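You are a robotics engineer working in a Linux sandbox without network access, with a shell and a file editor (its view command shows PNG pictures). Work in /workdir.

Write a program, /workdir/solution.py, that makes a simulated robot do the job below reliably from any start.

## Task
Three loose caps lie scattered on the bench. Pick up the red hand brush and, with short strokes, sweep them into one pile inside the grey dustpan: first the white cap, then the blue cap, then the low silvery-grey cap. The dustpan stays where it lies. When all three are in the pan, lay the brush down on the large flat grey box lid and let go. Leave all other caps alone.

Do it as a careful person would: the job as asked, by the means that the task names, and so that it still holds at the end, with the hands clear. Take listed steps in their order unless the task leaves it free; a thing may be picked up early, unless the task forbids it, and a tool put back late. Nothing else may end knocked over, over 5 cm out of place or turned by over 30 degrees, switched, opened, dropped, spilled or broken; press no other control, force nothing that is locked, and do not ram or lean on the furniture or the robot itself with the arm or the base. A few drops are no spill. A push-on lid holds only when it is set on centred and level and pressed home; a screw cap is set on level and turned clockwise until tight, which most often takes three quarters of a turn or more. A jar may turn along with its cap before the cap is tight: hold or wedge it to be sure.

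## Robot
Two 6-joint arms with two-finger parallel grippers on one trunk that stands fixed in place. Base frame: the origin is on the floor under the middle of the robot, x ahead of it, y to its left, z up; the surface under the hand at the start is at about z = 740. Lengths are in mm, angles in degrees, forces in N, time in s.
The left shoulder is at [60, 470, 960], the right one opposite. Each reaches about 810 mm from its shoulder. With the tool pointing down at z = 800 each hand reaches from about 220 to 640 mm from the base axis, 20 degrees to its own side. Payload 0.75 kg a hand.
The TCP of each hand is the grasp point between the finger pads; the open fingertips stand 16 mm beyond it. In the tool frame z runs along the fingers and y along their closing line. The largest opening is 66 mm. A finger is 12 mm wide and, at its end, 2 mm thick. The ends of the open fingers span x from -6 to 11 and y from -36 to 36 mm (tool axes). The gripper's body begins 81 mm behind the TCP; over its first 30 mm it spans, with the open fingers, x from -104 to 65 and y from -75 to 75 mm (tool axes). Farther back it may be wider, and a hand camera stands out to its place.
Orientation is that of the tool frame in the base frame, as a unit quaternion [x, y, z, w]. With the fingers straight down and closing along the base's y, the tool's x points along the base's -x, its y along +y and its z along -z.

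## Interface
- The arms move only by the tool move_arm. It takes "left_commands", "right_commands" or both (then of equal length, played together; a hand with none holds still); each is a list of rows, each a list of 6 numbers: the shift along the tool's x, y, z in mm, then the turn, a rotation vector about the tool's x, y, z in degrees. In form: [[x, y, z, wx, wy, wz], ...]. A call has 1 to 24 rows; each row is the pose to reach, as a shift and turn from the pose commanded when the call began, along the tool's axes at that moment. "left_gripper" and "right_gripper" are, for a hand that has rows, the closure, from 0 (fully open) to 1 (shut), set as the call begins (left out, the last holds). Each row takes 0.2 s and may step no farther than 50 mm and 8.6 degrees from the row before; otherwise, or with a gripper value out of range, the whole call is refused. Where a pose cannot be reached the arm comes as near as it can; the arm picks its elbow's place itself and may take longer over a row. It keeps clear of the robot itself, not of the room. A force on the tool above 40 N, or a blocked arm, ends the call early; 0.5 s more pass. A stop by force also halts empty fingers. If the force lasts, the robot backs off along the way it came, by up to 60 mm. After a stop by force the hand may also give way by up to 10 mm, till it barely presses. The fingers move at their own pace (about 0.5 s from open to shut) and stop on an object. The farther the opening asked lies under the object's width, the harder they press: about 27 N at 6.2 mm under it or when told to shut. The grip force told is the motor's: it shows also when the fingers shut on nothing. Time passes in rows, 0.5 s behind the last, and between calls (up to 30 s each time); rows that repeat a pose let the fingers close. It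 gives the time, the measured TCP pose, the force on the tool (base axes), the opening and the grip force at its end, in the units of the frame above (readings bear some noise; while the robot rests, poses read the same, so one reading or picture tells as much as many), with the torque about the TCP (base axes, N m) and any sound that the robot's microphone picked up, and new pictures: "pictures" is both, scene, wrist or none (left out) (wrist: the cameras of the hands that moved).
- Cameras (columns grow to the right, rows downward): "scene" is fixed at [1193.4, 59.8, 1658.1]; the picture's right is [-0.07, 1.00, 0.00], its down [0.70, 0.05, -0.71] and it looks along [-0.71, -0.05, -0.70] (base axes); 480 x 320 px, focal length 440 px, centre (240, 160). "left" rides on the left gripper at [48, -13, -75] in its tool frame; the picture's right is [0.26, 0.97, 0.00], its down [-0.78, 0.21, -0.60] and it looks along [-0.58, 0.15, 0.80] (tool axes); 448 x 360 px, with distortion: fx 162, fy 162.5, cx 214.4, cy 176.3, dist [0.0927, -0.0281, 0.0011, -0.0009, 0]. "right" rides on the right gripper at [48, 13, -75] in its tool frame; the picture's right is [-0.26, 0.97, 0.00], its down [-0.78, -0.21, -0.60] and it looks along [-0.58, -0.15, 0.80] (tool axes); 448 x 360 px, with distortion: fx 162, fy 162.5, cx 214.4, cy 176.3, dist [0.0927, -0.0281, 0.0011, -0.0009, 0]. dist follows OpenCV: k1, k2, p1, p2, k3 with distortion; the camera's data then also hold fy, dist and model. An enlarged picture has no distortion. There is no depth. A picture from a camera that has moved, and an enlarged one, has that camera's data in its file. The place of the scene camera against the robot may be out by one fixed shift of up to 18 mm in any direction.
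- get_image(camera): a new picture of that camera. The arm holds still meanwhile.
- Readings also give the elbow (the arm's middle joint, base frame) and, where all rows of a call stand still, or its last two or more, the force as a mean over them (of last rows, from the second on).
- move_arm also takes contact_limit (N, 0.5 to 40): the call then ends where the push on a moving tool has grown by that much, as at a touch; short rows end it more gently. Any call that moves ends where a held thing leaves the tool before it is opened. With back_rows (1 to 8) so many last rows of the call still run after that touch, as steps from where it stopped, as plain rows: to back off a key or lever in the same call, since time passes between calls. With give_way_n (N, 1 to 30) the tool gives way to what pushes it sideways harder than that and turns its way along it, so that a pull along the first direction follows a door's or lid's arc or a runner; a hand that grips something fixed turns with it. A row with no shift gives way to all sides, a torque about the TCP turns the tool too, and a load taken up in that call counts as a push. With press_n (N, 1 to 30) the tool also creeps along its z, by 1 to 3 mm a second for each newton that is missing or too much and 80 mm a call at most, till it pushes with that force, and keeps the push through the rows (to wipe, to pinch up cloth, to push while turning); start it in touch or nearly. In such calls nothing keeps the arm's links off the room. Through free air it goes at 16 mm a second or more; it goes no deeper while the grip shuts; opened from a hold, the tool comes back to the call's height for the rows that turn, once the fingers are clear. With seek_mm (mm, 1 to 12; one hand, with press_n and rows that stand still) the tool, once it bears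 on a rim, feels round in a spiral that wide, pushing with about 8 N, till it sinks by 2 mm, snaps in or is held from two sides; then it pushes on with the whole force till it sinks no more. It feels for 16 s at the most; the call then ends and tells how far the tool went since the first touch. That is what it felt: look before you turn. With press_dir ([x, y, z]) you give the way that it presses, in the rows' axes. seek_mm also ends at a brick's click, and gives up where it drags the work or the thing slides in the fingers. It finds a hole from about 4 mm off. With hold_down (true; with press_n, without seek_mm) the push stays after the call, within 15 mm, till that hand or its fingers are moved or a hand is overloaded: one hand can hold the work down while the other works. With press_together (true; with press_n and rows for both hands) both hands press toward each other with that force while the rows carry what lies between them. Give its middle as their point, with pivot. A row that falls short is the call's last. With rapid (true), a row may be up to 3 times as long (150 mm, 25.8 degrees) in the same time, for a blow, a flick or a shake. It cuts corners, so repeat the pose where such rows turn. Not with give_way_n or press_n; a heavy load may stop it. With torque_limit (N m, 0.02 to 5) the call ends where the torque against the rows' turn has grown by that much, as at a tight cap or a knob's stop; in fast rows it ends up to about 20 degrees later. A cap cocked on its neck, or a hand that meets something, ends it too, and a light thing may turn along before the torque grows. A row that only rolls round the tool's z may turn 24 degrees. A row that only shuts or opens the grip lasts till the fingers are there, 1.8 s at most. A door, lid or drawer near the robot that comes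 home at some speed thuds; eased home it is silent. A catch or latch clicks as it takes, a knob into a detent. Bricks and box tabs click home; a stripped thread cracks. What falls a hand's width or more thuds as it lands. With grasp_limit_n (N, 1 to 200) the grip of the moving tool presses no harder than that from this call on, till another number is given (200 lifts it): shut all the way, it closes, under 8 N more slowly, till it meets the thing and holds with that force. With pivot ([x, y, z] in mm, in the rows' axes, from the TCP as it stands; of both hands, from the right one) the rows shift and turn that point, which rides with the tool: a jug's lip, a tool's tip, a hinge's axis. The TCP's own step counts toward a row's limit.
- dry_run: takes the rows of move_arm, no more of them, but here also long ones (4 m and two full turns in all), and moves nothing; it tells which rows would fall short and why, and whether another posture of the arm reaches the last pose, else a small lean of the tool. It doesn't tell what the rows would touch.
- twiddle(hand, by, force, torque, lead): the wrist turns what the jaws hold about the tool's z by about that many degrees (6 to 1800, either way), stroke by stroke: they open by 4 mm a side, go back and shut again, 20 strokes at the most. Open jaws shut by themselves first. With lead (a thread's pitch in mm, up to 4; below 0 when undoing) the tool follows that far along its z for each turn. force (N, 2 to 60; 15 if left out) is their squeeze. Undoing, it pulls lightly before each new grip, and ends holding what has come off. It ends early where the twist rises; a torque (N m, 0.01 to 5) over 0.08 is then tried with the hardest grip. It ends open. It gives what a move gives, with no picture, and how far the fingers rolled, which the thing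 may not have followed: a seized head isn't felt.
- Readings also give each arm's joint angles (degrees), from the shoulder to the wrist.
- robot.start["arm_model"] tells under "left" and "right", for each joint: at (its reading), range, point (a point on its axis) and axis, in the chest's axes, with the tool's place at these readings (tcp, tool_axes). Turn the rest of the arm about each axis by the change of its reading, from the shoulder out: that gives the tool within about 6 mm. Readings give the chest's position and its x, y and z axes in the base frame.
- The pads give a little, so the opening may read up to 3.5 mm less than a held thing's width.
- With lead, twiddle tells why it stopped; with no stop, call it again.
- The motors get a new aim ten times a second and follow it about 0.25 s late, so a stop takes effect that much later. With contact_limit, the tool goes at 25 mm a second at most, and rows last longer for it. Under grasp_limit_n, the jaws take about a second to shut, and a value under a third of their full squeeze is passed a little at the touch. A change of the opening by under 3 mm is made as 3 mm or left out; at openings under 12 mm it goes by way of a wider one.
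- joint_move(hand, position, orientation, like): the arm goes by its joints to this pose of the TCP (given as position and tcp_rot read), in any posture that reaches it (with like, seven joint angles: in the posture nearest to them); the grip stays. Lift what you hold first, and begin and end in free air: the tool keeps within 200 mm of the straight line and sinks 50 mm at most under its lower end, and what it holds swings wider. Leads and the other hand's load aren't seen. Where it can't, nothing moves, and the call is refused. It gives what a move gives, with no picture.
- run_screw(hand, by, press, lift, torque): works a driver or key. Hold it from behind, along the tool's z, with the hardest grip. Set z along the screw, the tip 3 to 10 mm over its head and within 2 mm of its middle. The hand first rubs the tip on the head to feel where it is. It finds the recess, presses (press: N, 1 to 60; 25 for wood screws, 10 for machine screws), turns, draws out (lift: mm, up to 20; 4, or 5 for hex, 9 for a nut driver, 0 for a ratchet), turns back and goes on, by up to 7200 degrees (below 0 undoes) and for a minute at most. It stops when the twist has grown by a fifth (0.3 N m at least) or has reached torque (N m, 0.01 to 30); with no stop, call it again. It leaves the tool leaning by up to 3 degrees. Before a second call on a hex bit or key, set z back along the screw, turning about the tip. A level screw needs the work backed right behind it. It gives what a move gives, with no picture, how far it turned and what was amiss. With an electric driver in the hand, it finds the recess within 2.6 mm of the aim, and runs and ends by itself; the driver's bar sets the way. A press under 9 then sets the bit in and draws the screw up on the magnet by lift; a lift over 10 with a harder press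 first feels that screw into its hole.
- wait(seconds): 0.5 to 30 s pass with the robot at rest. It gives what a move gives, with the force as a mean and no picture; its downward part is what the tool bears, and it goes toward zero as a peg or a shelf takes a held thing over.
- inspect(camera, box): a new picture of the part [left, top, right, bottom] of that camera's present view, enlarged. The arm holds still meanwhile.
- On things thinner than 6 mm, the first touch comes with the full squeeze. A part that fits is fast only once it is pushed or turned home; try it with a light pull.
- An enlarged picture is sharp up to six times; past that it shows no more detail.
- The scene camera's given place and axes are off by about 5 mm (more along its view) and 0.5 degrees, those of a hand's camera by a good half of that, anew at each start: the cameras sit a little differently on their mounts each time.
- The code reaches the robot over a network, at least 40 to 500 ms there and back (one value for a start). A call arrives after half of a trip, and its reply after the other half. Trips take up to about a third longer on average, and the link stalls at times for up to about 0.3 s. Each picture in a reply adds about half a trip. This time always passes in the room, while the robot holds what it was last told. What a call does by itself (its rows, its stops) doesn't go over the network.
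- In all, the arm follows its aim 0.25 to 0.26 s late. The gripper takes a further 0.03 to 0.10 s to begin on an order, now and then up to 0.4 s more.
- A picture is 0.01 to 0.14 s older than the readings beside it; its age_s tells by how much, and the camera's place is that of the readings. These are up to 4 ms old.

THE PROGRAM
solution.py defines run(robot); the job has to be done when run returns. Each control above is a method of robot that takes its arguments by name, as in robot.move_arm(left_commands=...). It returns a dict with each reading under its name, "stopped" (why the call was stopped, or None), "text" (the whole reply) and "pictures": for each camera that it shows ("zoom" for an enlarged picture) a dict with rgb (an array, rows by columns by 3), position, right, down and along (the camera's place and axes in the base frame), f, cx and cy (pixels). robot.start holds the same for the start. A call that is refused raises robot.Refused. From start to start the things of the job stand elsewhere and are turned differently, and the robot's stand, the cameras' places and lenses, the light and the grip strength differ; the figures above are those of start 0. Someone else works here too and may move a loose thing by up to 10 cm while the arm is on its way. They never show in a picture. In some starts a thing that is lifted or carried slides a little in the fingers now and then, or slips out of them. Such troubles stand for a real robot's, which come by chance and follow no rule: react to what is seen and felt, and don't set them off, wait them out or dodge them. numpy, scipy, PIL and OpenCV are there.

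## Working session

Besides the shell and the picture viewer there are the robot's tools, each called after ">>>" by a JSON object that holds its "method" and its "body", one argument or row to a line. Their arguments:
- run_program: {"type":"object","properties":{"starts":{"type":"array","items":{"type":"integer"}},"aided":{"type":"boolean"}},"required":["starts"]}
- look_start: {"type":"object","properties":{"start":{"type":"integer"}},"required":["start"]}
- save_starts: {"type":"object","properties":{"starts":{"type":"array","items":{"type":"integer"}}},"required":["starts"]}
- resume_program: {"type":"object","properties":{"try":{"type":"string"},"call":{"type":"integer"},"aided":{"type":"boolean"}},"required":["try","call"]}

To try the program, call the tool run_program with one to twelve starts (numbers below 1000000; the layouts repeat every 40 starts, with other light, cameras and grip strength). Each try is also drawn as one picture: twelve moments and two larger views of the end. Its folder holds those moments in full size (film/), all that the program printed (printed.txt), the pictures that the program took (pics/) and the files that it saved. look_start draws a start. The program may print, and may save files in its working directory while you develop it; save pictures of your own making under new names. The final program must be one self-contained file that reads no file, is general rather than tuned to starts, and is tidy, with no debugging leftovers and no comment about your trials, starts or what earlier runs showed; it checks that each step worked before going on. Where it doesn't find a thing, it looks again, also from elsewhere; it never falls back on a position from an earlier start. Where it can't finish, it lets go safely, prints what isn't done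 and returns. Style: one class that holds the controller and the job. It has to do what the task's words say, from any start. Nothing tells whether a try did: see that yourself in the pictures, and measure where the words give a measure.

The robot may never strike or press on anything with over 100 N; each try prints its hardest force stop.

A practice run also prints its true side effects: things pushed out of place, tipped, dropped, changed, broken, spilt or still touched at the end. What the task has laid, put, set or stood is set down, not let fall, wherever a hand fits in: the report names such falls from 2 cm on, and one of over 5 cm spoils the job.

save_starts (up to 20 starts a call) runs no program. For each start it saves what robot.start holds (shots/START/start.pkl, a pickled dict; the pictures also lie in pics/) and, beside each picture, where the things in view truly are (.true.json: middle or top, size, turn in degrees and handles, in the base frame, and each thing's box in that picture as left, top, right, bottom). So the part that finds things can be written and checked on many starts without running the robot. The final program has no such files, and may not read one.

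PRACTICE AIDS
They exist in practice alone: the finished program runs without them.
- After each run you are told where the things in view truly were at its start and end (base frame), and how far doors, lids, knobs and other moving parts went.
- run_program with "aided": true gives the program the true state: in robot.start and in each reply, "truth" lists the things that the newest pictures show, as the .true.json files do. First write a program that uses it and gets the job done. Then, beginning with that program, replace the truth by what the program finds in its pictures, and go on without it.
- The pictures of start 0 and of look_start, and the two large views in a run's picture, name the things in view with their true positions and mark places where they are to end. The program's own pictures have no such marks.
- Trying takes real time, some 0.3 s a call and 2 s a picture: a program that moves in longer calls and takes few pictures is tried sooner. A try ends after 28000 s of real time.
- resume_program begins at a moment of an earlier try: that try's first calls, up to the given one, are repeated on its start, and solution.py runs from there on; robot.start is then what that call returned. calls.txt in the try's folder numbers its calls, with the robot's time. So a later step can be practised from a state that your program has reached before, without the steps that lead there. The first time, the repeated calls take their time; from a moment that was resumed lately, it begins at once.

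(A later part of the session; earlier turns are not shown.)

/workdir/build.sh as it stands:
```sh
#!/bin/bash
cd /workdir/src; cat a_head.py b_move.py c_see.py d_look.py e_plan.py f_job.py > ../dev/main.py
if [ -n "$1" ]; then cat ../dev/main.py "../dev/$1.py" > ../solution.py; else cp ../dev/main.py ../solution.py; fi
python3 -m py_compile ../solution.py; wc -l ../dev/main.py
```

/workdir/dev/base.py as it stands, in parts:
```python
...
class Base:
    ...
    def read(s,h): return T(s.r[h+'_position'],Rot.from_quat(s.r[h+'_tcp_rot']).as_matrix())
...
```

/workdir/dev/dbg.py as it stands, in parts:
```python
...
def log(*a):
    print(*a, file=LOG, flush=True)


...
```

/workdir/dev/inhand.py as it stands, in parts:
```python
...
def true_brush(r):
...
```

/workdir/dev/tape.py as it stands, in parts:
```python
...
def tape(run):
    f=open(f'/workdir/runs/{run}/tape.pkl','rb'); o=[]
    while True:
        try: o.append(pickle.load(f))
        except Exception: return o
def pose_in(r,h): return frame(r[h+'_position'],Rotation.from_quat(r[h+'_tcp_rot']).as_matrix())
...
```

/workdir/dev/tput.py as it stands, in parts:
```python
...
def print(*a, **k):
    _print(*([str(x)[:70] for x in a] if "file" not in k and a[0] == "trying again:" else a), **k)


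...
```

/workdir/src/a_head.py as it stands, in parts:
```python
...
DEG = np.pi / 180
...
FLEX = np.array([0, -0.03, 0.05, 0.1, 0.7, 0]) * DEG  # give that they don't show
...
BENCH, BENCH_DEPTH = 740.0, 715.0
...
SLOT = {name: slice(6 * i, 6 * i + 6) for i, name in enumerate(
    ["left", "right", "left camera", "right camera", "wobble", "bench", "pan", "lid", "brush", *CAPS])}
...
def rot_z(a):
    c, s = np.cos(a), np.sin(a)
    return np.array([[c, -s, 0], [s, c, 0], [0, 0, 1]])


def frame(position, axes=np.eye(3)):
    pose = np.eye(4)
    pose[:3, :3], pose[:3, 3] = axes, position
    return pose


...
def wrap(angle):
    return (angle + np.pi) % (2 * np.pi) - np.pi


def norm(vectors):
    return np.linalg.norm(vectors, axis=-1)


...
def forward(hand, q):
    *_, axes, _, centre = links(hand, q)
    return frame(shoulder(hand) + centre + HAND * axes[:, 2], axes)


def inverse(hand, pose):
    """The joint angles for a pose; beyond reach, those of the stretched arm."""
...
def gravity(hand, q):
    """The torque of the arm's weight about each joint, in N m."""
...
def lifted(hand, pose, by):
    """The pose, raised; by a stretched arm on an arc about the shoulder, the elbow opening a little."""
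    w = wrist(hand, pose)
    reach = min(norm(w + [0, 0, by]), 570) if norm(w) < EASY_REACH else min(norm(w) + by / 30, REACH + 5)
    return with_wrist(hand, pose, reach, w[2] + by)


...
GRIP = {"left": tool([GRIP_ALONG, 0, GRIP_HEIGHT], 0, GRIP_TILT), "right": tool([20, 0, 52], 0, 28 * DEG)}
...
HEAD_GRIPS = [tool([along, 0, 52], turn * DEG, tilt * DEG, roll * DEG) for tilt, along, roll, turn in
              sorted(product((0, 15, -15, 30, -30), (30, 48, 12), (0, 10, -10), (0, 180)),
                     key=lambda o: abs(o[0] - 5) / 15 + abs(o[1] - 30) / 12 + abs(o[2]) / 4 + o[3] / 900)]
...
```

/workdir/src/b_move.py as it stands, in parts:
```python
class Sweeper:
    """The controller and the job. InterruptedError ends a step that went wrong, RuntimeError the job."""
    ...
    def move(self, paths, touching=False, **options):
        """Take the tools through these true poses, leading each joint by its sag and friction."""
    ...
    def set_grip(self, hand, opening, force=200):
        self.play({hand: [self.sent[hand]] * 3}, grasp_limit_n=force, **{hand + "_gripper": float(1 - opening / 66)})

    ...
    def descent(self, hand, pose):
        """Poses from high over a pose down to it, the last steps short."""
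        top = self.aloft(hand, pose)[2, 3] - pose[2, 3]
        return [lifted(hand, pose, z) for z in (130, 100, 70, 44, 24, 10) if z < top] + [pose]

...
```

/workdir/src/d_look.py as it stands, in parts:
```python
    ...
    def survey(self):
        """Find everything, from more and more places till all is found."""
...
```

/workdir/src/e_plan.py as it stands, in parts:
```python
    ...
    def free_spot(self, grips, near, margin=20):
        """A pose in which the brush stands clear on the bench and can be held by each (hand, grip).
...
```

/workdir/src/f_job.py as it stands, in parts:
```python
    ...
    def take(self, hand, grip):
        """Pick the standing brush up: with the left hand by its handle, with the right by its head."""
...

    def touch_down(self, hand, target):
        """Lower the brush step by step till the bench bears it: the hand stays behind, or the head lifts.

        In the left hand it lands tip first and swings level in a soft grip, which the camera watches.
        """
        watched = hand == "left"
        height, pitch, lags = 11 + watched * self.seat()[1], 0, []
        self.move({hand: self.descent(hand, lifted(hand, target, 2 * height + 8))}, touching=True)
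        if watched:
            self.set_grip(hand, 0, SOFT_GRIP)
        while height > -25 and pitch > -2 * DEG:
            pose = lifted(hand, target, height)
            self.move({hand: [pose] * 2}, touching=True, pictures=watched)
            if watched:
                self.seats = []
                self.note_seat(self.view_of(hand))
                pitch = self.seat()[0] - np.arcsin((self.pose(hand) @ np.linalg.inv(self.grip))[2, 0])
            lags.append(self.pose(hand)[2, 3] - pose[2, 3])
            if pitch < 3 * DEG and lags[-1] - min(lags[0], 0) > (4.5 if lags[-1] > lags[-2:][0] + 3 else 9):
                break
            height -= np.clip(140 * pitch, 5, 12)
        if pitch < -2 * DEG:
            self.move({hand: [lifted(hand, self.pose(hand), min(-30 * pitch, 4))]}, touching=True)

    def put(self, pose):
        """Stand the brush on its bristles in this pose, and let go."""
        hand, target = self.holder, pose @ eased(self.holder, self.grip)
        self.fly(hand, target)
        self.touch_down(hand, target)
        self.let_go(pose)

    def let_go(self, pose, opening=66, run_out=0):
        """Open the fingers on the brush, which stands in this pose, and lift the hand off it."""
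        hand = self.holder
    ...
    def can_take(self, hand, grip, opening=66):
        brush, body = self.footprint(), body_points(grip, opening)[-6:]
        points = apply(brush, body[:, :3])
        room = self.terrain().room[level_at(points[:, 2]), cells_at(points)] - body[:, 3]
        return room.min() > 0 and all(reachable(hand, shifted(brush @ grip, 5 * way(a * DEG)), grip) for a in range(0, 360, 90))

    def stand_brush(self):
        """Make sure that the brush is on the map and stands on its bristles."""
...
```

```bash
cd /workdir; cat dev/tape.py; grep -v "track_caps\|look " runs/057_start44/log.txt | tail -32 | cut -c1-200; echo; grep -v "track_caps" runs/057_start157/log.txt | cut -c1-200 | head -70
```

```text
import pickle,sys,numpy as np
sys.path.insert(0,'/workdir/dev')
from main import *
np.set_printoptions(precision=1,suppress=True,linewidth=220)
def tape(run):
    f=open(f'/workdir/runs/{run}/tape.pkl','rb'); o=[]
    while True:
        try: o.append(pickle.load(f))
        except Exception: return o
def pose_in(r,h): return frame(r[h+'_position'],Rotation.from_quat(r[h+'_tcp_rot']).as_matrix())
if __name__=='__main__':
    T=tape(sys.argv[1]); h=sys.argv[2]
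    for i in range(int(sys.argv[3]),min(len(T),int(sys.argv[4]))):
        n,k,r=T[i]; p=pose_in(r,h)
        print(i,r['time_s'],'rows',len(k.get(h+'_commands',[])),p[:3,3],'reach %.0f'%norm(wrist(h,p)),np.array(r[h+'_joint angles'])[[0,1,3,4,5,6]],'F',np.array(r[h+'_wrist_force']),'w',r[h+'_gripper_width'],(r['stopped'] or '')[:18])
[66 191s] settle 0/0
[66 191s] take left w 21.5 seat 0/0
[66 191s] next_stroke white at [121.7 219.9] dir 76 turn -165 L 80.0 hold [ 1. 60.  6.  0.]  price 29.9
[68 198s] sweep_stroke 
   STOPPED 69 stopped in row 14 (left hand): the force on the to
[69 202s] find_cap raised stopped in row 14 (left hand): the force
[71 209s] find_cap white[804 305] e[-5 -2] pan[651 444]/-119 e[-2 -1]/-0.9 age 0 seat 7/12 w 21.5 OFF along -4 side -1
[82 227s] put brush[540  20]/0/r0/z0 e[-3 -1]/1.0
[83 230s] check_brush left True brush[540  21]/-1/r0/z-1 e[-3  0]/-0.2
[89 242s] settle -3/-4
[89 242s] take left w 21.5 seat -3/-4
[89 242s] next_stroke white at [ 48.9 199.8] dir 84 turn -158 L 115.0 hold [  1.  25.   3. -14.]  price 24.1
   STOPPED 91 stopped in row 13 (left hand): the force on the to
[91 249s] sweep_stroke raised stopped in row 13 (left hand): the force
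[96 266s] find_cap white[807 315] e[-3 -1] pan[656 447]/-119 e[4 2]/-0.8 age 0 seat 3/4 w 21.5
[96 266s] next_stroke white at [ 43.  195.4] dir 91 turn -150 L 95.0 hold [  1.  25.   3. -28.]  price 24.9
   STOPPED 98 stopped in row 12 (left hand): the force on the to
[98 273s] sweep_stroke raised stopped in row 12 (left hand): the force
   STOPPED 99 stopped in row 10 (left hand): the force on the to
[99 276s] find_cap raised stopped in row 10 (left hand): the force
   STOPPED 100 stopped in row 5 (left hand): the force on the too
[100 278s] find_cap raised stopped in row 5 (left hand): the force 
   STOPPED 101 stopped in row 4 (left hand): the force on the too
[101 279s] find_cap raised stopped in row 4 (left hand): the force 
   STOPPED 102 stopped in row 8 (left hand): the force on the too
[102 282s] find_cap raised stopped in row 8 (left hand): the force 
   STOPPED 103 stopped in row 9 (left hand): the force on the too
[103 284s] find_cap raised stopped in row 9 (left hand): the force 
   STOPPED 104 stopped in row 8 (left hand): the force on the too
[104 286s] find_cap raised stopped in row 8 (left hand): the force 
   STOPPED 105 stopped in row 7 (left hand): the force on the too
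[105 289s] put raised stopped in row 7 (left hand): the force 

[8 24s] search_brush [(166, 0), (-8, 180)]
[8 24s] survey 
   brush[ 295 -411]/80/r0/z1 e[ 6 -2]/0.2
   pan[649 306]/-135 e[-1  5]/0.6
   lid[ 554 -406]/90 e[6 2]/0.4
   bench[192 400]/1
   white[ 622 -121] e[3 3]
   blue[ 405 -101] e[3 0]
   grey[267  -6] e[4 5]
   offs [ 0.1  0.2  0.1 -2.   1.  -0.7  1.2  0.  -0.2 -2.3 -1.9  2.8]
[10 39s] look right {'pan': None, 'bench': None, 'lid': True}
[10 39s] check_brush right True brush[ 294 -411]/81/r0/z-0 e[ 5 -2]/0.6
[14 48s] take right w 35.4 seat 0/0
[16 56s] look left {'pan': None, 'bench': None, 'lid': True}
[16 56s] find_cap white[ 620 -119] e[1 5] pan[649 306]/-136 e[0 5]/0.5 age 2 seat 0/0 w 65.9
[16 56s] next_stroke white at [318.5 283.1] dir 134 turn -90 L 115.0 hold [  1. 116.  14.   0.]  price 45.4
[20 76s] sweep_stroke 
[29 91s] put brush[360 -20]/15/r0/z0 e[ 14 -73]/5.0
[31 100s] look left {'pan': None, 'bench': None, 'lid': True}
[31 100s] check_brush left False brush[360 -20]/15/r0/z0 e[ 14 -73]/5.0
[31 100s] take raised the brush isn't where it was
[32 102s] look left {'pan': None, 'bench': None, 'lid': True}
[33 106s] look left {'pan': None, 'bench': None, 'lid': True}
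[33 106s] search_brush []
[34 108s] look left {'pan': None, 'bench': True, 'lid': True}
[34 108s] search_brush []
[35 112s] look left {'pan': None, 'bench': True, 'lid': True}
[35 112s] search_brush []
[36 116s] look left {'pan': True, 'bench': None, 'lid': True}
[36 116s] search_brush [(27, 90), (17, -90), (40, 180)]
[36 116s] find_brush brush[345  51]/2/r180/z69 e[-1 -2]/-8.1
[37 122s] look left {'pan': None, 'bench': True, 'lid': True}
[37 122s] check_brush left True brush[342  56]/3/r180/z70 e[-4  3]/-6.8
[43 138s] look left {'pan': True, 'bench': True, 'lid': None}
[44 142s] look left {'pan': True, 'bench': True, 'lid': None}
[44 142s] search_brush [(41, 90), (5, -90), (15, 180)]
[44 142s] find_brush brush[333 131]/10/r90/z17 e[-13  78]/-0.3
[45 147s] look left {'pan': True, 'bench': True, 'lid': None}
[45 147s] check_brush left True brush[334 132]/9/r90/z17 e[-12  79]/-0.6
[50 162s] look left {'pan': True, 'bench': True, 'lid': None}
[51 165s] look left {'pan': True, 'bench': None, 'lid': True}
[51 165s] search_brush [(48, 90), (71, -90), (71, 180)]
[51 165s] find_brush brush[357  13]/13/r-90/z16 e[ 11 -39]/3.2
[52 169s] look left {'pan': True, 'bench': None, 'lid': True}
[52 169s] check_brush left True brush[353   9]/11/r-90/z17 e[  7 -43]/0.8
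[57 182s] look left {'pan': None, 'bench': True, 'lid': None}
[58 184s] look left {'pan': None, 'bench': True, 'lid': None}
[58 184s] search_brush [(39, 90), (116, -90), (90, 180)]
[58 184s] find_brush brush[353   9]/10/r-90/z20 e[  7 -44]/0.2
[59 189s] look left {'pan': None, 'bench': True, 'lid': None}
[59 189s] check_brush left True brush[353   8]/9/r-90/z20 e[  7 -45]/-0.6
[64 200s] look left {'pan': None, 'bench': True, 'lid': None}
[65 203s] look left {'pan': None, 'bench': True, 'lid': None}
[65 203s] search_brush [(30, 90), (80, -90), (87, 180)]
[65 203s] find_brush brush[349  61]/5/r180/z70 e[3 8]/-5.0
[66 207s] look left {'pan': None, 'bench': True, 'lid': True}
[66 207s] check_brush left True brush[347  64]/5/r180/z70 e[ 1 11]/-4.7
[71 222s] look left {'pan': True, 'bench': True, 'lid': None}
[72 225s] look left {'pan': True, 'bench': True, 'lid': None}
[72 225s] search_brush [(34, 90), (83, -90), (20, 180)]
[72 225s] find_brush brush[353  14]/13/r-90/z17 e[  8 -39]/2.7
[73 231s] look left {'pan': True, 'bench': True, 'lid': None}
[73 231s] check_brush left False brush[353  14]/13/r-90/z17 e[  8 -39]/2.7
[74 233s] look left {'pan': True, 'bench': True, 'lid': None}
[75 235s] look left {'pan': None, 'bench': True, 'lid': None}
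[75 235s] search_brush [(34, 90), (13, 180)]
[75 235s] find_brush brush[334 131]/9/r90/z18 e[-11  78]/-1.0
[76 239s] look left {'pan': None, 'bench': True, 'lid': None}
[76 239s] check_brush left True brush[333 131]/9/r90/z18 e[-12  78]/-0.6
[82 256s] look left {'pan': True, 'bench': True, 'lid': None}
```

View /workdir/runs/057_start157/film.png

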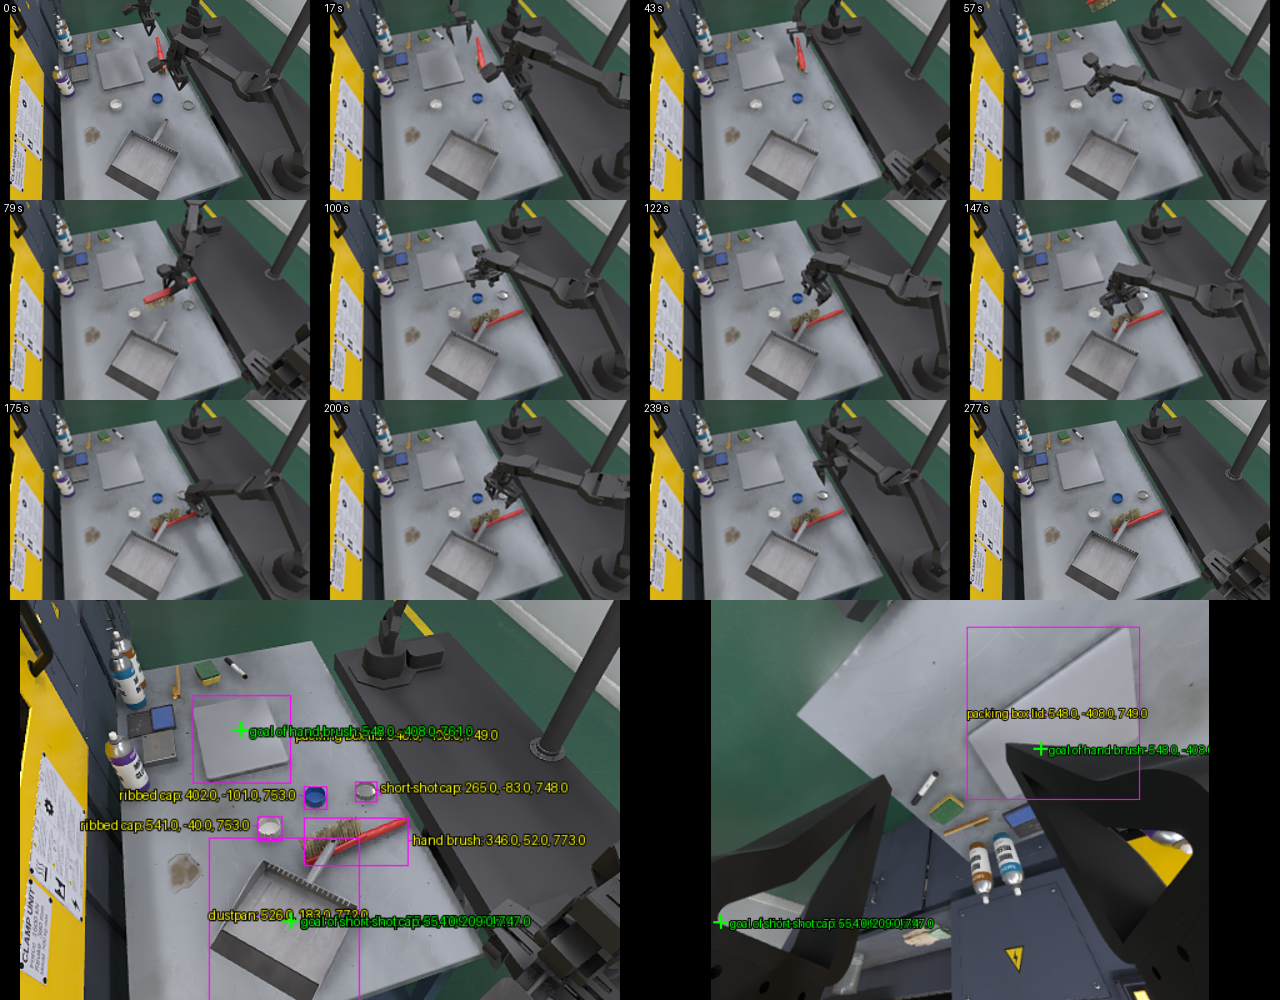

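```bash
cd /workdir; python3 dev/tape.py 057_start157 left 29 30; python3 dev/tape.py 057_start157 right 10 31; cat dev/inhand.py; ls runs/057_start157/pics | tr '\n' ' ' | cut -c1-900; cat src/c_see.py | sed -n 150,251p
```

```text
29 90.9 rows 0 [ 333.9  534.4 1101.9] reach 440 [-14.8 -14.9  98.    2.2  96.    6.5] F [4.7 0.4 0.8] w 65.9 
10 39.2 rows 5 [ 319.2 -458.   974.8] reach 342 [  1.1 -14.9 122.6   2.2  74.3  -0.3] F [0.  0.  6.4] w 65.9 
11 42.6 rows 13 [ 295.  -386.2  865.8] reach 234 [  -4.    -6.8  145.8   42.9   47.2 -116.4] F [1.6 1.8 6.2] w 65.9 
12 44.4 rows 6 [ 295.9 -387.7  796.9] reach 221 [  -4.5    9.2  148.5   59.9   35.6 -138.7] F [2.2 0.5 6.4] w 65.9 
13 45.9 rows 3 [ 295.8 -388.4  796.1] reach 220 [  -4.6    9.2  148.6   60.    35.3 -138.6] F [0.6 0.2 5.3] w 35.4 
14 47.8 rows 6 [ 294.9 -385.8  902.8] reach 250 [  -3.9  -13.2  142.5   37.8   54.8 -108.6] F [-9.  -1.6 -1.5] w 35.4 
15 51.7 rows 16 [ 325.5 -536.  1098.2] reach 438 [-15.5 -14.7  98.5   2.1  98.    2.5] F [-10.9   3.8 -11.3] w 35.4 
16 56.5 rows 0 [ 326.1 -537.  1099.5] reach 440 [-15.8 -14.4  98.    2.2  98.4   2.6] F [-8.1  2.7 -8.2] w 35.4 
17 64.9 rows 0 [ 326.6 -537.2 1100. ] reach 441 [-15.8 -14.3  97.8   2.2  98.5   2.6] F [-5.3  1.7 -4.9] w 35.4 
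18 67.9 rows 0 [ 326.5 -537.6 1100. ] reach 441 [-15.8 -14.3  97.8   2.2  98.5   2.6] F [-4.6  1.1 -3.9] w 35.4 
19 71.4 rows 14 [ 587.2 -233.3  919.9] reach 561 [ 21.6  40.8  55.7   7.9  72.6 -25.3] F [-24.7  -8.7  -5.9] w 35.4 
20 75.5 rows 17 [ 517.6 -138.3  816.1] reach 527 [ 34.5  43.9  70.4   4.8  54.1 -12.6] F [  0.2   0.7 -11.4] w 35.4 
21 79.2 rows 14 [383.  -25.7 892.2] reach 502 [ 60.6  32.1  79.4 -23.1  53.4  57.1] F [1.4 0.9 2.7] w 35.4 
22 81.0 rows 6 [383.9 -27.5 816.6] reach 489 [ 60.7  38.8  83.5 -28.1  44.   63.9] F [2.1 3.4 4.1] w 35.4 
23 82.3 rows 3 [383.5 -29.4 795.6] reach 488 [ 60.7  40.9  84.  -29.6  42.1  65.9] F [-2. -3.  3.] w 35.4 
24 83.5 rows 3 [385.3 -29.8 792.8] reach 487 [ 60.5  41.3  84.  -30.1  41.5  66.5] F [-0.5  0.1  4.5] w 35.4 
25 84.8 rows 3 [386.4 -29.5 791.2] reach 488 [ 60.5  41.6  83.9 -30.8  41.4  67. ] F [ -5.5 -13.3   7.5] w 35.4 
26 85.8 rows 2 [386.3 -29.7 791.1] reach 488 [ 60.6  41.6  83.9 -30.8  41.5  67.1] F [-1.1 -1.8 -3.4] w 35.4 
27 87.3 rows 3 [386.3 -30.  791.2] reach 488 [ 60.6  41.6  83.9 -30.8  41.6  67.2] F [ 1.7  4.3 -1.7] w 40.3 
28 89.2 rows 3 [386.5 -29.9 791.4] reach 488 [ 60.6  41.6  83.9 -31.1  41.6  67.6] F [ 2.9  5.1 -0.3] w 65.9 
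29 90.9 rows 5 [387.5 -26.7 859. ] reach 496 [ 60.6  35.1  81.3 -26.4  49.1  61.4] F [-0.2  0.  -8.6] w 65.9 
30 95.2 rows 18 [ 324.6 -537.9 1100.2] reach 439 [-15.9 -14.8  98.2   2.1  98.3   2.5] F [ 1.7 -0.7 -8.2] w 65.9 
from tape import *
from scipy.optimize import least_squares
def true_brush(r):
    b=[t for t in r.get("truth",[]) if t["name"]=="hand brush"]
    if not b: return None
    b=b[0]; d=np.array(b["handles"][0])-b["centre"]; ext=b["foot_top_z"][1]-b["foot_top_z"][0]
    def res(v):
        R=rot_z(v[0])@rot_y(v[1])@rot_x(v[2])
        return [*(R@[-85,0,24]-d),(np.arccos(R[2,2])/DEG-b["tilt"]),wrap(v[0]-b["yaw"]*DEG)/DEG,abs(R[2])@[284,36,78]-ext]
    v=min((least_squares(res,[b["yaw"]*DEG,0.05,r0]) for r0 in (-0.3,0.3,3.1)),key=lambda o:o.cost).x
    R=rot_z(v[0])@rot_y(v[1])@rot_x(v[2]); return frame(b["centre"]-R@[0,0,39],R),v
if __name__=="__main__":
    T=tape(sys.argv[1]); h=sys.argv[2]; last=T[-1][2]["state"]
    for i in range(int(sys.argv[3]),min(len(T),int(sys.argv[4]))):
        r=T[i][2]; t=true_brush(r)
        if t is None or (len(sys.argv)>5 and not r["pictures"]): continue
        q=inverse(h,pose_in(r,h)); p=forward(h,q+last[SLOT[h]]+FLEX*gravity(h,q)); rel=GRIP["left"]@np.linalg.inv(p)@t[0]
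        e=Rotation.from_matrix(rel[:3,:3]).as_euler("ZYX")/DEG
        print(i,"%.0fs"%r["time_s"],"brush",t[0][:3,3],"pitch roll",t[1][1:]/DEG,"| in hand ypr",e,"grip at",local(t[0],p[:3,3]),"w",r[h+"_gripper_width"],"pic" if r["pictures"] else "")
000_left.json 000_left.png 000_right.json 000_right.png 000_scene.json 000_scene.png 003_left.json 003_left.png 003_right.json 003_right.png 004_left.json 004_left.png 004_right.json 004_right.png 005_left.json 005_left.png 005_right.json 005_right.png 007_left.json 007_left.png 007_right.json 007_right.png 008_left.json 008_left.png 008_right.json 008_right.png 010_left.json 010_left.png 010_right.json 010_right.png 011_left.json 011_left.png 011_right.json 011_right.png 015_right.json 015_right.png 023_left.json 023_left.png 028_right.json 028_right.png 044_left.json 044_left.png 046_left.json 046_left.png 047_left.json 047_left.png 049_left.json 049_left.png 050_left.json 050_left.png 052_left.json 052_left.png 053_left.json 053_left.png 061_left.json 061_left.png 063_left.json 063_left.png 064_left.json 064_left.png 071_left.json 071_left.png 072_left.json 072_left.png 074_left.json 
                      sure=hits >= max(14, 0.55 * visible))

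    def try_anew(self, view, name, value):
        """Like fit, but as if the thing had never been seen."""
        kept = self.state.copy(), self.cov.copy()
        self.guess(name, value)
        result = self.fit(view, name, value)
        self.state, self.cov = kept
        return result

    def track(self, view, name):
        """Update a known thing from a view: True if seen, False if missing, None if out of view."""
        value = self.state[SLOT[name]].copy()
        expected = self.snap(view, name, self.state, 2)[3]
        if expected < 14:
            return None
        span, turns = (40, 2) if name == "bench" else (110, 7)
        (value, _), = self.match(view, name, value, (span, span), np.arange(-turns, turns + 1) * 3 * DEG, 1)
        result = self.fit(view, name, value)
        if name != "bench" and (not result.sure or result.surprise > 25):
            result = self.try_anew(view, name, value)
            result.sure &= result.score > 18
        if not result.sure or result.surprise > 25:
            return False if expected > 25 else None
        self.accept(name, result.state, result.cov)
        return True

    def search(self, views, name, middle, span, turns, z=BENCH, pitch=0.0, roll=0.0):
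        """Look for a thing anywhere in a region of these views and put it on the map."""
        rough = [(score, view, value) for view in views
                 for value, score in self.match(view, name, np.array([*middle, z, 0, pitch, roll]), span, turns, 2)]
        results = []
        for _, view, value in sorted(rough, key=lambda found: -found[0])[:4]:
            starts = [value]
            if name == "pan":
                starts.append(value + [*(PAN_LIP * way(value[3])), np.pi, 0, 0])
            for start in starts:
                (start, _), = self.match(view, name, start, (24, 24), np.arange(-2, 3) * 2 * DEG, 1)
                results.append((self.try_anew(view, name, start), view))
        best, first = max(results, key=lambda found: found[0].score)
        if not best.sure or best.score < 15:
            return False
        self.accept(name, best.state, best.cov)
        for view in views:
            if view is not first:
                self.track(view, name)
        return True

    def search_brush(self, views, middle, span, z=BENCH):
        """Search for the brush in each way that it can rest, and keep the one that all views bear out best."""
        before, outcomes = (self.state, self.cov), []
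        for height, pitch, roll in RESTS:
            self.state, self.cov = (part.copy() for part in before)
            if self.search(views, "brush", middle, span, ALL_ROUND, z + height, pitch, roll):
                support = [self.brush_support(view) for view in views]
                outcomes.append((sum(support) + 5 * (roll == 0), self.state, self.cov))
        self.dbg = [(round(o[0]), round(o[1][SLOT["brush"]][5] / DEG)) for o in outcomes]
        _, self.state, self.cov = max(outcomes, key=lambda outcome: outcome[0], default=(0, *before))
        return bool(outcomes)

    def brush_support(self, view):
        """How well a view agrees with the map's brush: in its outline, and in where the yellow bristles are."""
        points, _, _, visible = self.snap(view, "brush", self.state, 2)
        brush, support = self.pose_of("brush"), 1.7 * len(points) - 0.7 * visible
        eye = local(brush, self.camera(view, self.state)[:3, 3])
        if visible > 20 and eye[2] < abs(eye[1]):
            colour, free = self.plan_view(view, view.colour, apply(brush, grid((10, -8), (110, 9), 4, 22)))
            yellow = colour[..., 1] - colour[..., 2] - np.median(view.colour[:110, :, 1] - view.colour[:110, :, 2])
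            support += 15 * free.mean() * np.sign(np.median(yellow) - 0.13)
        return support

    # ---------------------------------------------------------------- caps

    def rings(self, view, low, high):
        """What looks like a cap in a region: its rim's middle, and how blue and how white it is."""
        def response(z):
            return ring_response(*self.plan_view(view, view.colour, grid(low, high, 2.0, z)), 2.0)

        foot = response(BENCH + 2)
        scores = {height: 0.6 * response(BENCH + height + 1) + 0.4 * foot for height in set(CAPS.values())}
        circle = np.array([way(a) for a in np.arange(0, 360, 15) * DEG])
        camera, found = self.camera(view, self.state), []
        eye = camera[:3, 3]
        for i, j in peaks(np.maximum(*scores.values()), 0.42, 18, 6):
            around = np.s_[max(i - 4, 0):i + 5, max(j - 4, 0):j + 5]
            rims, fits = {}, {}
            for height, score in scores.items():
                fits[height] = score[around].max()
                weight = np.maximum(score[around] - 0.8 * fits[height], 1e-9)
                cells = grid(low, high, 2.0, BENCH + height + 1)[around]
                rims[height] = (cells * weight[..., None]).sum((0, 1)) / weight.sum()
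            rim = rims[max(fits, key=fits.get)]
            colour, free = self.plan_view(view, view.colour, rim + np.array([12, 20, 25, 55])[:, None, None] * circle)
            if free[2].mean() < 0.8 or norm(rim - eye) > 700 or self.edge_room(rim) < 0:
                continue
            around = np.percentile(colour[3], 65, axis=0)
            tint = np.median(colour[:2], (0, 1)) - around
            if tint[2] - tint[0] > -0.2:
                pixels = {height: project(view.lens, camera, rims[height]) for height in rims}
                found.append(Record(view=view, spot=rim, rims=rims, pixels=pixels, score=max(fits.values()),
                                    blue=tint[2] - tint[0], light=np.percentile(colour[:3].mean(-1), 20) - around.mean()))
        return found
```

```bash
cd /workdir; export OMP_NUM_THREADS=1; cat > dev/rput.py <<'EOF'
from inhand import *
# the brush in the right hand round each release
import glob,os
for run in sys.argv[1:]:
    T=tape(run); last=T[-1][2]["state"]
    for i in range(2,len(T)-3):
        if T[i-1][2].get("holder")=="right" and T[i][2].get("holder") is None:
            o=[]
            for j in (i-4,i-2,i-1,i,i+1,i+2):
                r=T[j][2]; t=true_brush(r)
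                if t is None: o.append("-"); continue
                o.append(f"z{t[0][2,3]-740:.0f} p{t[1][1]/DEG:.0f} r{wrap(t[1][2])/DEG:.0f}")
            q=inverse("right",pose_in(T[i-1][2],"right")); p=forward("right",q+T[i-1][2]["state"][SLOT["right"]]+FLEX*gravity("right",q))
            print(run,i,p[:3,3].round(),"lean %.0f"%(np.arcsin(p[2,1])/DEG)," | ".join(o))
EOF
cd dev; python3 inhand.py 057_start157 right 13 33; python3 - <<'EOF'
from tape import *
T=tape("057_start157")
last=None
for i,(n,k,r) in enumerate(T[:34]):
    g=[t["centre"] for t in r.get("truth",[]) if t["name"]=="short-shot cap"]
    if g and g!=last: print(i,g); last=g
EOF
python3 rput.py $(cd ../runs; ls -d 056* 057*)
```

```text
13 46s brush [ 285.9 -408.   740. ] pitch roll [-0.   0.1] | in hand ypr [ -1.1 -12.1   0.2] grip at [20.6 -6.1 52.9] w 35.4 
14 48s brush [ 288.  -407.2  847. ] pitch roll [ 0.2 -0. ] | in hand ypr [ -1.3 -11.8   0.3] grip at [21.6 -4.9 52.8] w 35.4 
15 52s brush [ 284.7 -526.5 1061.5] pitch roll [27.8 -1.7] | in hand ypr [ -1.7 -12.1  -0.3] grip at [24.5  5.3 55.3] w 35.4 
16 56s brush [ 285.7 -527.5 1063.5] pitch roll [27.8 -1.7] | in hand ypr [ -1.5 -12.3  -0.6] grip at [24.5  5.2 54.5] w 35.4 pic
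17 65s brush [ 285.4 -528.  1064.6] pitch roll [27.9 -2.5] | in hand ypr [ -1.3 -12.1  -1.5] grip at [25.2  4.9 54.4] w 35.4 
18 68s brush [ 285.4 -528.  1064.6] pitch roll [27.9 -2.5] | in hand ypr [ -1.3 -12.2  -1.5] grip at [25.2  4.5 54.4] w 35.4 
19 71s brush [ 562.6 -250.2  874.2] pitch roll [14.3  0.8] | in hand ypr [ -1.5 -11.8   1.1] grip at [24.4  3.2 56.5] w 35.4 pic
20 76s brush [ 495.2 -150.4  768.5] pitch roll [9.6 0.2] | in hand ypr [ -1.4 -16.8   0.6] grip at [23.   2.7 55.7] w 35.4 
21 79s brush [363.2 -19.2 841.1] pitch roll [-4.1 -2.8] | in hand ypr [ -1.  -16.5  -2.9] grip at [19.   0.5 56.1] w 35.4 
22 81s brush [363.3 -19.6 765.1] pitch roll [-4.5 -2. ] | in hand ypr [ -1.5 -16.6  -1.8] grip at [19.3  1.6 56. ] w 35.4 
23 82s brush [362.  -19.3 744.1] pitch roll [-4.5 -0. ] | in hand ypr [ -1.2 -16.8   0.6] grip at [19.5  1.6 55.8] w 35.4 
24 84s brush [363.9 -19.2 741.1] pitch roll [-4.5  0.1] | in hand ypr [ -1.3 -16.5   0.5] grip at [19.2  1.4 56. ] w 35.4 
25 85s brush [363.5 -19.8 740. ] pitch roll [-2.2 -0.2] | in hand ypr [ -1.1 -14.    0.2] grip at [18.6  1.7 56.2] w 35.4 
26 86s brush [363.5 -21.2 740. ] pitch roll [-2.1 -0.9] | in hand ypr [ -1.3 -14.   -0.3] grip at [18.7  2.4 56.1] w 35.4 
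27 87s brush [366.3 -25.  740.5] pitch roll [-0. -9.] | in hand ypr [ -2.9 -11.9  -8.1] grip at [14.6 -1.2 56.9] w 40.3 
28 89s brush [366.1 -25.3 741.9] pitch roll [  0.1 -22. ] | in hand ypr [ -2.3 -11.5 -21.3] grip at [ 15.  -13.3  54.2] w 65.9 
29 91s brush [349.6  29.4 803.8] pitch roll [  -1.4 -142.3] | in hand ypr [  -4.2  -12.8 -141.6] grip at [ 24.7  -0.1 -76.6] w 65.9 
30 95s brush [349.6  29.4 803.8] pitch roll [  -1.4 -142.3] | in hand ypr [  37.6  -35.  -165.2] grip at [-114.   256.2 -577.2] w 65.9 
31 100s brush [349.6  29.4 803.8] pitch roll [  -1.4 -142.3] | in hand ypr [  37.7  -34.8 -165.2] grip at [-114.5  255.8 -578.9] w 65.9 pic
32 102s brush [349.6  29.4 803.8] pitch roll [  -1.4 -142.3] | in hand ypr [  37.6  -34.7 -165.2] grip at [-114.5  255.6 -579.4] w 65.9 pic
0 [[263.0, -11.0, 748.0]]
29 [[265.0, -83.0, 748.0]]
056_start280 21 [ 371. -168.  796.] lean 1 z2 p0 r1 | z0 p-0 r1 | z0 p-0 r1 | z0 p0 r-1 | z0 p0 r-0 | z0 p0 r-0
056_start280 239 [ 617. -292.  809.] lean -1 z18 p0 r-3 | z18 p0 r-4 | z18 p-0 r-5 | z18 p-0 r0 | z18 p-0 r0 | z18 p-0 r0
056_start281 22 [ 372. -167.  792.] lean 1 z3 p0 r-0 | z0 p0 r1 | z0 p0 r-1 | z0 p0 r0 | z0 p0 r0 | z0 p0 r0
056_start281 316 [ 621. -309.  814.] lean 1 z18 p0 r-1 | z18 p-0 r2 | z18 p0 r-2 | z18 p0 r-0 | z18 p0 r-0 | z18 p0 r-0
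056_start282 21 [ 322. -170.  795.] lean 0 z2 p0 r-1 | z0 p-0 r-1 | z0 p0 r-1 | z0 p0 r0 | z0 p0 r0 | z0 p0 r0
056_start285 26 [402. -83. 802.] lean 1 z3 p-1 r-0 | z0 p-2 r-1 | z0 p-2 r-0 | z0 p-0 r-0 | z0 p-0 r-0 | z0 p-0 r-0
056_start285 851 [ 449. -321.  806.] lean -1 z24 p2 r2 | z18 p-0 r3 | z18 p-0 r2 | z18 p-0 r1 | z18 p-0 r-0 | z18 p-0 r-0
056_start286 21 [430. -36. 795.] lean 1 z0 p-0 r0 | z0 p-0 r1 | z0 p0 r1 | z0 p0 r-2 | z0 p-0 r-0 | z0 p-0 r-0
056_start286 179 [ 586. -243.  813.] lean -1 z20 p0 r-0 | z18 p-0 r1 | z18 p-0 r1 | z18 p0 r2 | z18 p0 r0 | z18 p0 r0
056_start287 21 [ 372. -168.  795.] lean 1 z2 p0 r-1 | z0 p0 r0 | z0 p0 r0 | z0 p0 r1 | z0 p0 r0 | z0 p0 r0
056_start287 204 [ 597. -264.  813.] lean -1 z20 p1 r-2 | z18 p-0 r0 | z18 p0 r-0 | z18 p0 r-0 | z18 p0 r-0 | z18 p0 r-0
056_start288 21 [ 323. -169.  794.] lean 1 z4 p-0 r-0 | z0 p-0 r-1 | z0 p-0 r1 | z0 p0 r-1 | z0 p-0 r0 | z0 p-0 r0
056_start288 116 [ 536. -254.  813.] lean -1 z21 p-0 r-0 | z18 p0 r-1 | z18 p0 r-1 | z18 p-0 r1 | z18 p0 r-0 | z18 p0 r-0
056_start289 20 [ 340. -171.  795.] lean -0 z5 p1 r2 | z0 p-0 r1 | z0 p0 r1 | z0 p0 r0 | z0 p0 r0 | z0 p0 r0
056_start289 145 [ 585. -310.  807.] lean -1 z22 p1 r4 | z18 p0 r2 | z18 p0 r2 | z18 p-0 r2 | z18 p0 r-0 | z18 p0 r-0
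056_start291 21 [ 321. -170.  794.] lean 0 z4 p-1 r-1 | z0 p-0 r-1 | z0 p0 r-0 | z0 p-0 r0 | z0 p-0 r0 | z0 p-0 r0
056_start291 139 [ 531. -308.  818.] lean -1 z23 p2 r1 | z18 p-0 r-1 | z18 p0 r-1 | z18 p0 r0 | z18 p0 r0 | z18 p0 r0
056_start292 22 [ 333. -148.  794.] lean 0 z4 p1 r-1 | z0 p0 r-0 | z0 p0 r-0 | z0 p0 r-0 | z0 p0 r-0 | z0 p0 r-0
056_start292 113 [ 550. -281.  812.] lean -1 z21 p-0 r1 | z18 p0 r-0 | z18 p0 r0 | z18 p-0 r0 | z18 p-0 r0 | z18 p-0 r0
056_start293 21 [ 344. -170.  795.] lean 1 z1 p-2 r-1 | z0 p0 r-1 | z0 p0 r-1 | z0 p0 r-2 | z0 p0 r-0 | z0 p0 r-0
056_start293 171 [ 557. -308.  812.] lean -1 z22 p1 r2 | z18 p0 r1 | z18 p0 r1 | z18 p0 r2 | z18 p0 r-0 | z18 p0 r-0
056_start294 22 [ 374. -168.  792.] lean 1 z2 p-0 r-3 | z0 p0 r2 | z0 p-0 r-2 | z0 p-0 r-9 | z2 p-0 r-23 | z69 p3 r179
056_start294 292 [ 623. -164.  811.] lean -0 z24 p-0 r-1 | z19 p0 r1 | z19 p0 r1 | z18 p0 r-0 | z18 p0 r-0 | z18 p0 r-0
057_start117 27 [381. -14. 797.] lean 0 z5 p-5 r-2 | z0 p-2 r-3 | z0 p-2 r-1 | z0 p0 r-2 | z0 p0 r0 | z0 p0 r0
057_start117 500 [ 547. -373.  812.] lean -1 z24 p1 r3 | z18 p-0 r3 | z18 p-0 r3 | z18 p-0 r0 | z18 p0 r0 | z18 p0 r0
057_start157 27 [381. -15. 797.] lean -0 z4 p-5 r-0 | z0 p-2 r-0 | z0 p-2 r-1 | z0 p-0 r-9 | z2 p0 r-22 | z64 p-1 r-142
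057_start44 22 [ 333. -148.  793.] lean -0 z5 p1 r4 | z0 p1 r2 | z0 p-1 r2 | z0 p-0 r0 | z0 p-0 r0 | z0 p-0 r0
057_start84 22 [ 334. -148.  794.] lean 1 z4 p1 r-2 | z0 p0 r-1 | z0 p0 r-1 | z0 p-0 r0 | z0 p-0 r0 | z0 p-0 r0
057_start84 440 [ 561. -265.  818.] lean -1 z22 p1 r-1 | z18 p-0 r1 | z18 p-0 r1 | z18 p-0 r0 | z18 p-0 r0 | z18 p-0 r0
```

```bash
cd /workdir; cat dev/tput.py | tail -50; cat dev/puts.py; python3 dev/tape.py 056_start294 right 17 25; python3 dev/inhand.py 056_start294 right 17 25
```

```text
    if e is not None:
        d = rot_z(-e[1]) @ (self.spot_of(name) - e[0]); o = f" OFF along {d[0]:.0f} side {d[1]:.0f}"
    return err(self, name) + " " + err(self, "pan") + f" age {self.pan_age} seat {seat_text(self)} w {self.opening('left'):.1f}" + o


def swept_text(self, r, name, st):
    self.expected = {name: (self.spot_of(name), st.direction)}
    return ""


traced("survey", lambda self, r: "\n   " + "\n   ".join(err(self, n) for n in (*EDGES, *CAPS)) + f"\n   offs {self.state[:12] / DEG}")
traced("take", lambda self, r, hand, *a: f"{hand} w {self.opening(hand):.1f} seat {seat_text(self)}")
traced("settle", lambda self, r: seat_text(self))
traced("put", lambda self, r, pose: err(self, "brush"))
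traced("check_brush", lambda self, r, hand: f"{hand} {r} " + err(self, "brush"))
traced("search_brush", lambda self, r, *a: self.dbg)
traced("find_brush", lambda self, r: err(self, "brush"))
traced("find_pan", lambda self, r, hand: err(self, "pan"))
traced("find_lid", lambda self, r: err(self, "lid"))
traced("find_cap", cap_text)
traced("next_stroke", stroke_text)
traced("sweep_stroke", swept_text)
traced("look", lambda self, r, hand, *a, **k: f"{hand} {r.seen if r else None}")
traced("track_caps", lambda self, r, *a: r)


_print = print
def print(*a, **k):
    _print(*([str(x)[:70] for x in a] if "file" not in k and a[0] == "trying again:" else a), **k)


def run(robot):
    t = time.time(); s = Sweeper(Tape(robot)); s.robot.me = s
    try:
        s.work()
    except Exception:
        log(traceback.format_exc()); print("CRASH", traceback.format_exc().splitlines()[-3:])
    print(f"calls {s.robot.n} swept {len(s.swept)} laid {s.laid} wall {time.time() - t:.0f}")


def work(self):
    self.survey(); rng = np.random.default_rng(1)
    def cycle():
        self.get_brush("left")
        near = frame([rng.uniform(300, 560), rng.uniform(-50, 520), BENCH], rot_z(rng.uniform(-2, 2)))
        self.put(self.free_spot([("left", self.grip)], near))
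    for _ in range(9):
        try: cycle()
        except InterruptedError as e: print("trying again:", e)
Sweeper.work = work
import sys,glob,os,re
from inhand import *
for run in sys.argv[1:]:
    run=os.path.basename(run)
    T=tape(run)
    log=open(f"/workdir/runs/{run}/log.txt").read()
    for m in re.finditer(r"^\[(\d+) \d+s\] put (.*)$",log,re.M):
        i=min(int(m[1]),len(T)-1)
        for h in ("left","right"):
            js=[j for j in range(max(1,i-6),i+1) if T[j][2][h+"_gripper_width"]-T[j-1][2][h+"_gripper_width"]>4]
            if not js: continue
            j=js[0]
            a,b,c=true_brush(T[j-2][2]),true_brush(T[j-1][2]),true_brush(T[i][2])
            if a is None or b is None or c is None: print(run,i,"no truth"); continue
            k=j-2
            while abs(T[k][2][h+"_position"][2]-T[k-1][2][h+"_position"][2])<25: k-=1
            print(run[4:],i,h[0],"steps",j-1-k,"z %.0f p %.1f r %.1f | relaxed z %.0f p %.1f r %.1f | end roll %.0f"%(a[0][2,3],*(a[1][1:]/DEG),b[0][2,3],*(b[1][1:]/DEG),c[1][2]/DEG))
17 63.5 rows 3 [ 369.2 -175.2  796.3] reach 432 [ 45.   29.9 100.5  -3.8  50.5 121.4] F [-9.6 -8.4  2. ] w 33.7 
18 64.7 rows 3 [ 370.5 -173.9  792.9] reach 432 [ 45.   30.4 100.4  -3.9  49.6 121.4] F [-3.1 -2.4  2.2] w 33.7 
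19 65.9 rows 3 [ 369.  -175.4  790.5] reach 429 [ 45.   30.4 101.   -3.9  49.  121.4] F [2.7 2.7 9.8] w 33.7 
20 67.1 rows 3 [ 374.9 -173.3  790.6] reach 432 [ 44.9  30.7 100.4  -4.5  48.4 121.6] F [-3.5 -9.  12.4] w 33.7 
21 68.1 rows 2 [ 375.  -173.2  790.6] reach 432 [ 44.8  30.8 100.3  -4.4  48.5 121.6] F [ 3.2  3.7 -2.5] w 33.7 
22 69.3 rows 3 [ 375.  -173.2  790.8] reach 432 [ 44.8  30.8 100.3  -4.4  48.6 121.6] F [-2.2 -1.9 -2.3] w 38.7 
23 70.7 rows 3 [ 375.1 -173.2  791. ] reach 433 [ 44.8  30.8 100.2  -4.3  48.6 121.5] F [-1.3 -1.6 -3.3] w 65.8 
24 72.5 rows 6 [ 378.1 -173.   865.3] reach 445 [ 44.7  22.9  96.8  -4.3  59.6 121. ] F [ 0.8 -0.7 -7.5] w 65.7 
17 64s brush [ 358.1 -149.9  746.1] pitch roll [-0.6 -3. ] | in hand ypr [ -1.4 -40.8  -2.4] grip at [23.1  4.8 51.1] w 33.7 
18 65s brush [ 360.2 -147.8  742. ] pitch roll [-0.5 -2.8] | in hand ypr [ -0.7 -40.9  -3.1] grip at [23.7  3.9 51.7] w 33.7 
19 66s brush [ 358.  -149.5  740.1] pitch roll [-0.  -3.1] | in hand ypr [ -1.2 -40.4  -3. ] grip at [23.3  4.7 51.6] w 33.7 
20 67s brush [ 368.3 -146.7  740. ] pitch roll [0.  1.9] | in hand ypr [ -1.5 -40.4   1.2] grip at [23.1  4.7 51.2] w 33.7 
21 68s brush [ 365.7 -147.3  740. ] pitch roll [-0. -2.] | in hand ypr [ -0.9 -40.5  -3. ] grip at [23.1  3.9 51.6] w 33.7 
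22 69s brush [ 361.1 -148.5  740.5] pitch roll [-0.1 -9. ] | in hand ypr [ -1.  -40.6 -10. ] grip at [23.1  2.3 52.1] w 38.7 
23 71s brush [ 361.3 -148.   742.1] pitch roll [ -0. -23.] | in hand ypr [  0.4 -40.4 -24.7] grip at [ 23.7 -10.4  49.6] w 65.8 
24 72s brush [ 458.1 -126.   808.9] pitch roll [  3.3 179.2] | in hand ypr [  0.  -37.3 177.3] grip at [ 15.6  88.4 -56.8] w 65.7 
```

```bash
cd /workdir; python3 - <<'EOF'
s=open("dev/dbg.py").read()
s+='''

def touch_down(self, hand, target):
    height, lags, v = 11, [], self.variant
    self.move({hand: self.descent(hand, lifted(hand, target, 2 * height + 8))}, touching=True)
    if v in "CD": self.set_grip(hand, 0, 5)
    while height > -25:
        pose = lifted(hand, target, height)
        self.move({hand: [pose] * 2}, touching=True)
        lags.append(self.pose(hand)[2, 3] - pose[2, 3])
        if lags[-1] - min(lags[0], 0) > (4.5 if lags[-1] > lags[-2:][0] + 3 else 9):
            break
        height -= 5
    if v in "BD":
        self.move({hand: [lifted(hand, self.pose(hand), 3)] * 2}, touching=True)
    log("VARIANT", v, self.robot.n)
Sweeper.touch_down = touch_down


def work(self):
    self.survey(); rng = np.random.default_rng(int(abs(self.reply["left_wrist_force"][0]) * 1000))
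    def cycle():
        self.stand_brush()
        grips = [g for g in [GRIP["right"]] * 4 + HEAD_GRIPS[:12] if self.can_take("right", g)]
        self.take("right", grips[rng.integers(len(grips))])
        near = frame([rng.uniform(300, 480), rng.uniform(-200, 0), BENCH], rot_z(rng.uniform(-0.5, 2)))
        self.put(self.free_spot([("right", self.grip)], near))
    for k in range(16):
        self.variant = "ABCD"[k % 4]
        try: cycle()
        except InterruptedError as e: print("trying again:", e)
Sweeper.work = work
'''
open("dev/tputr.py","w").write(s)
open("dev/rput2.py","w").write('''from inhand import *
import re,collections
out=collections.defaultdict(list)
for run in sys.argv[1:]:
    T=tape(run)
    for m in re.finditer(r"VARIANT (.) (\\d+)",open(f"/workdir/runs/{run}/log.txt").read()):
        i=int(m[2]); t=[true_brush(T[j][2]) for j in (i+1,i+2,i+4) if j<len(T)]
        if len(t)<3 or None in t: continue
        out[m[1]].append((t[0][0][2,3]-740,t[0][1][1]/DEG,wrap(t[0][1][2])/DEG,wrap(t[1][1][2])/DEG,wrap(t[2][1][2])/DEG,norm((t[1][0]-t[0][0])[:2,3])))
for v,o in sorted(out.items()):
    o=np.array(o); print(v,len(o),"z",np.percentile(o[:,0],[50,90,100]),"pitch",np.percentile(abs(o[:,1]),[50,90,100]),"roll before",np.percentile(abs(o[:,2]),[50,90,100]),"after",np.sort(abs(o[:,3]))[-8:],"base shift",np.percentile(o[:,5],[50,90,100]),"toppled",(abs(o[:,4])>30).sum())
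''')
EOF
./build.sh tputr
```

```text
1693 ../dev/main.py
```

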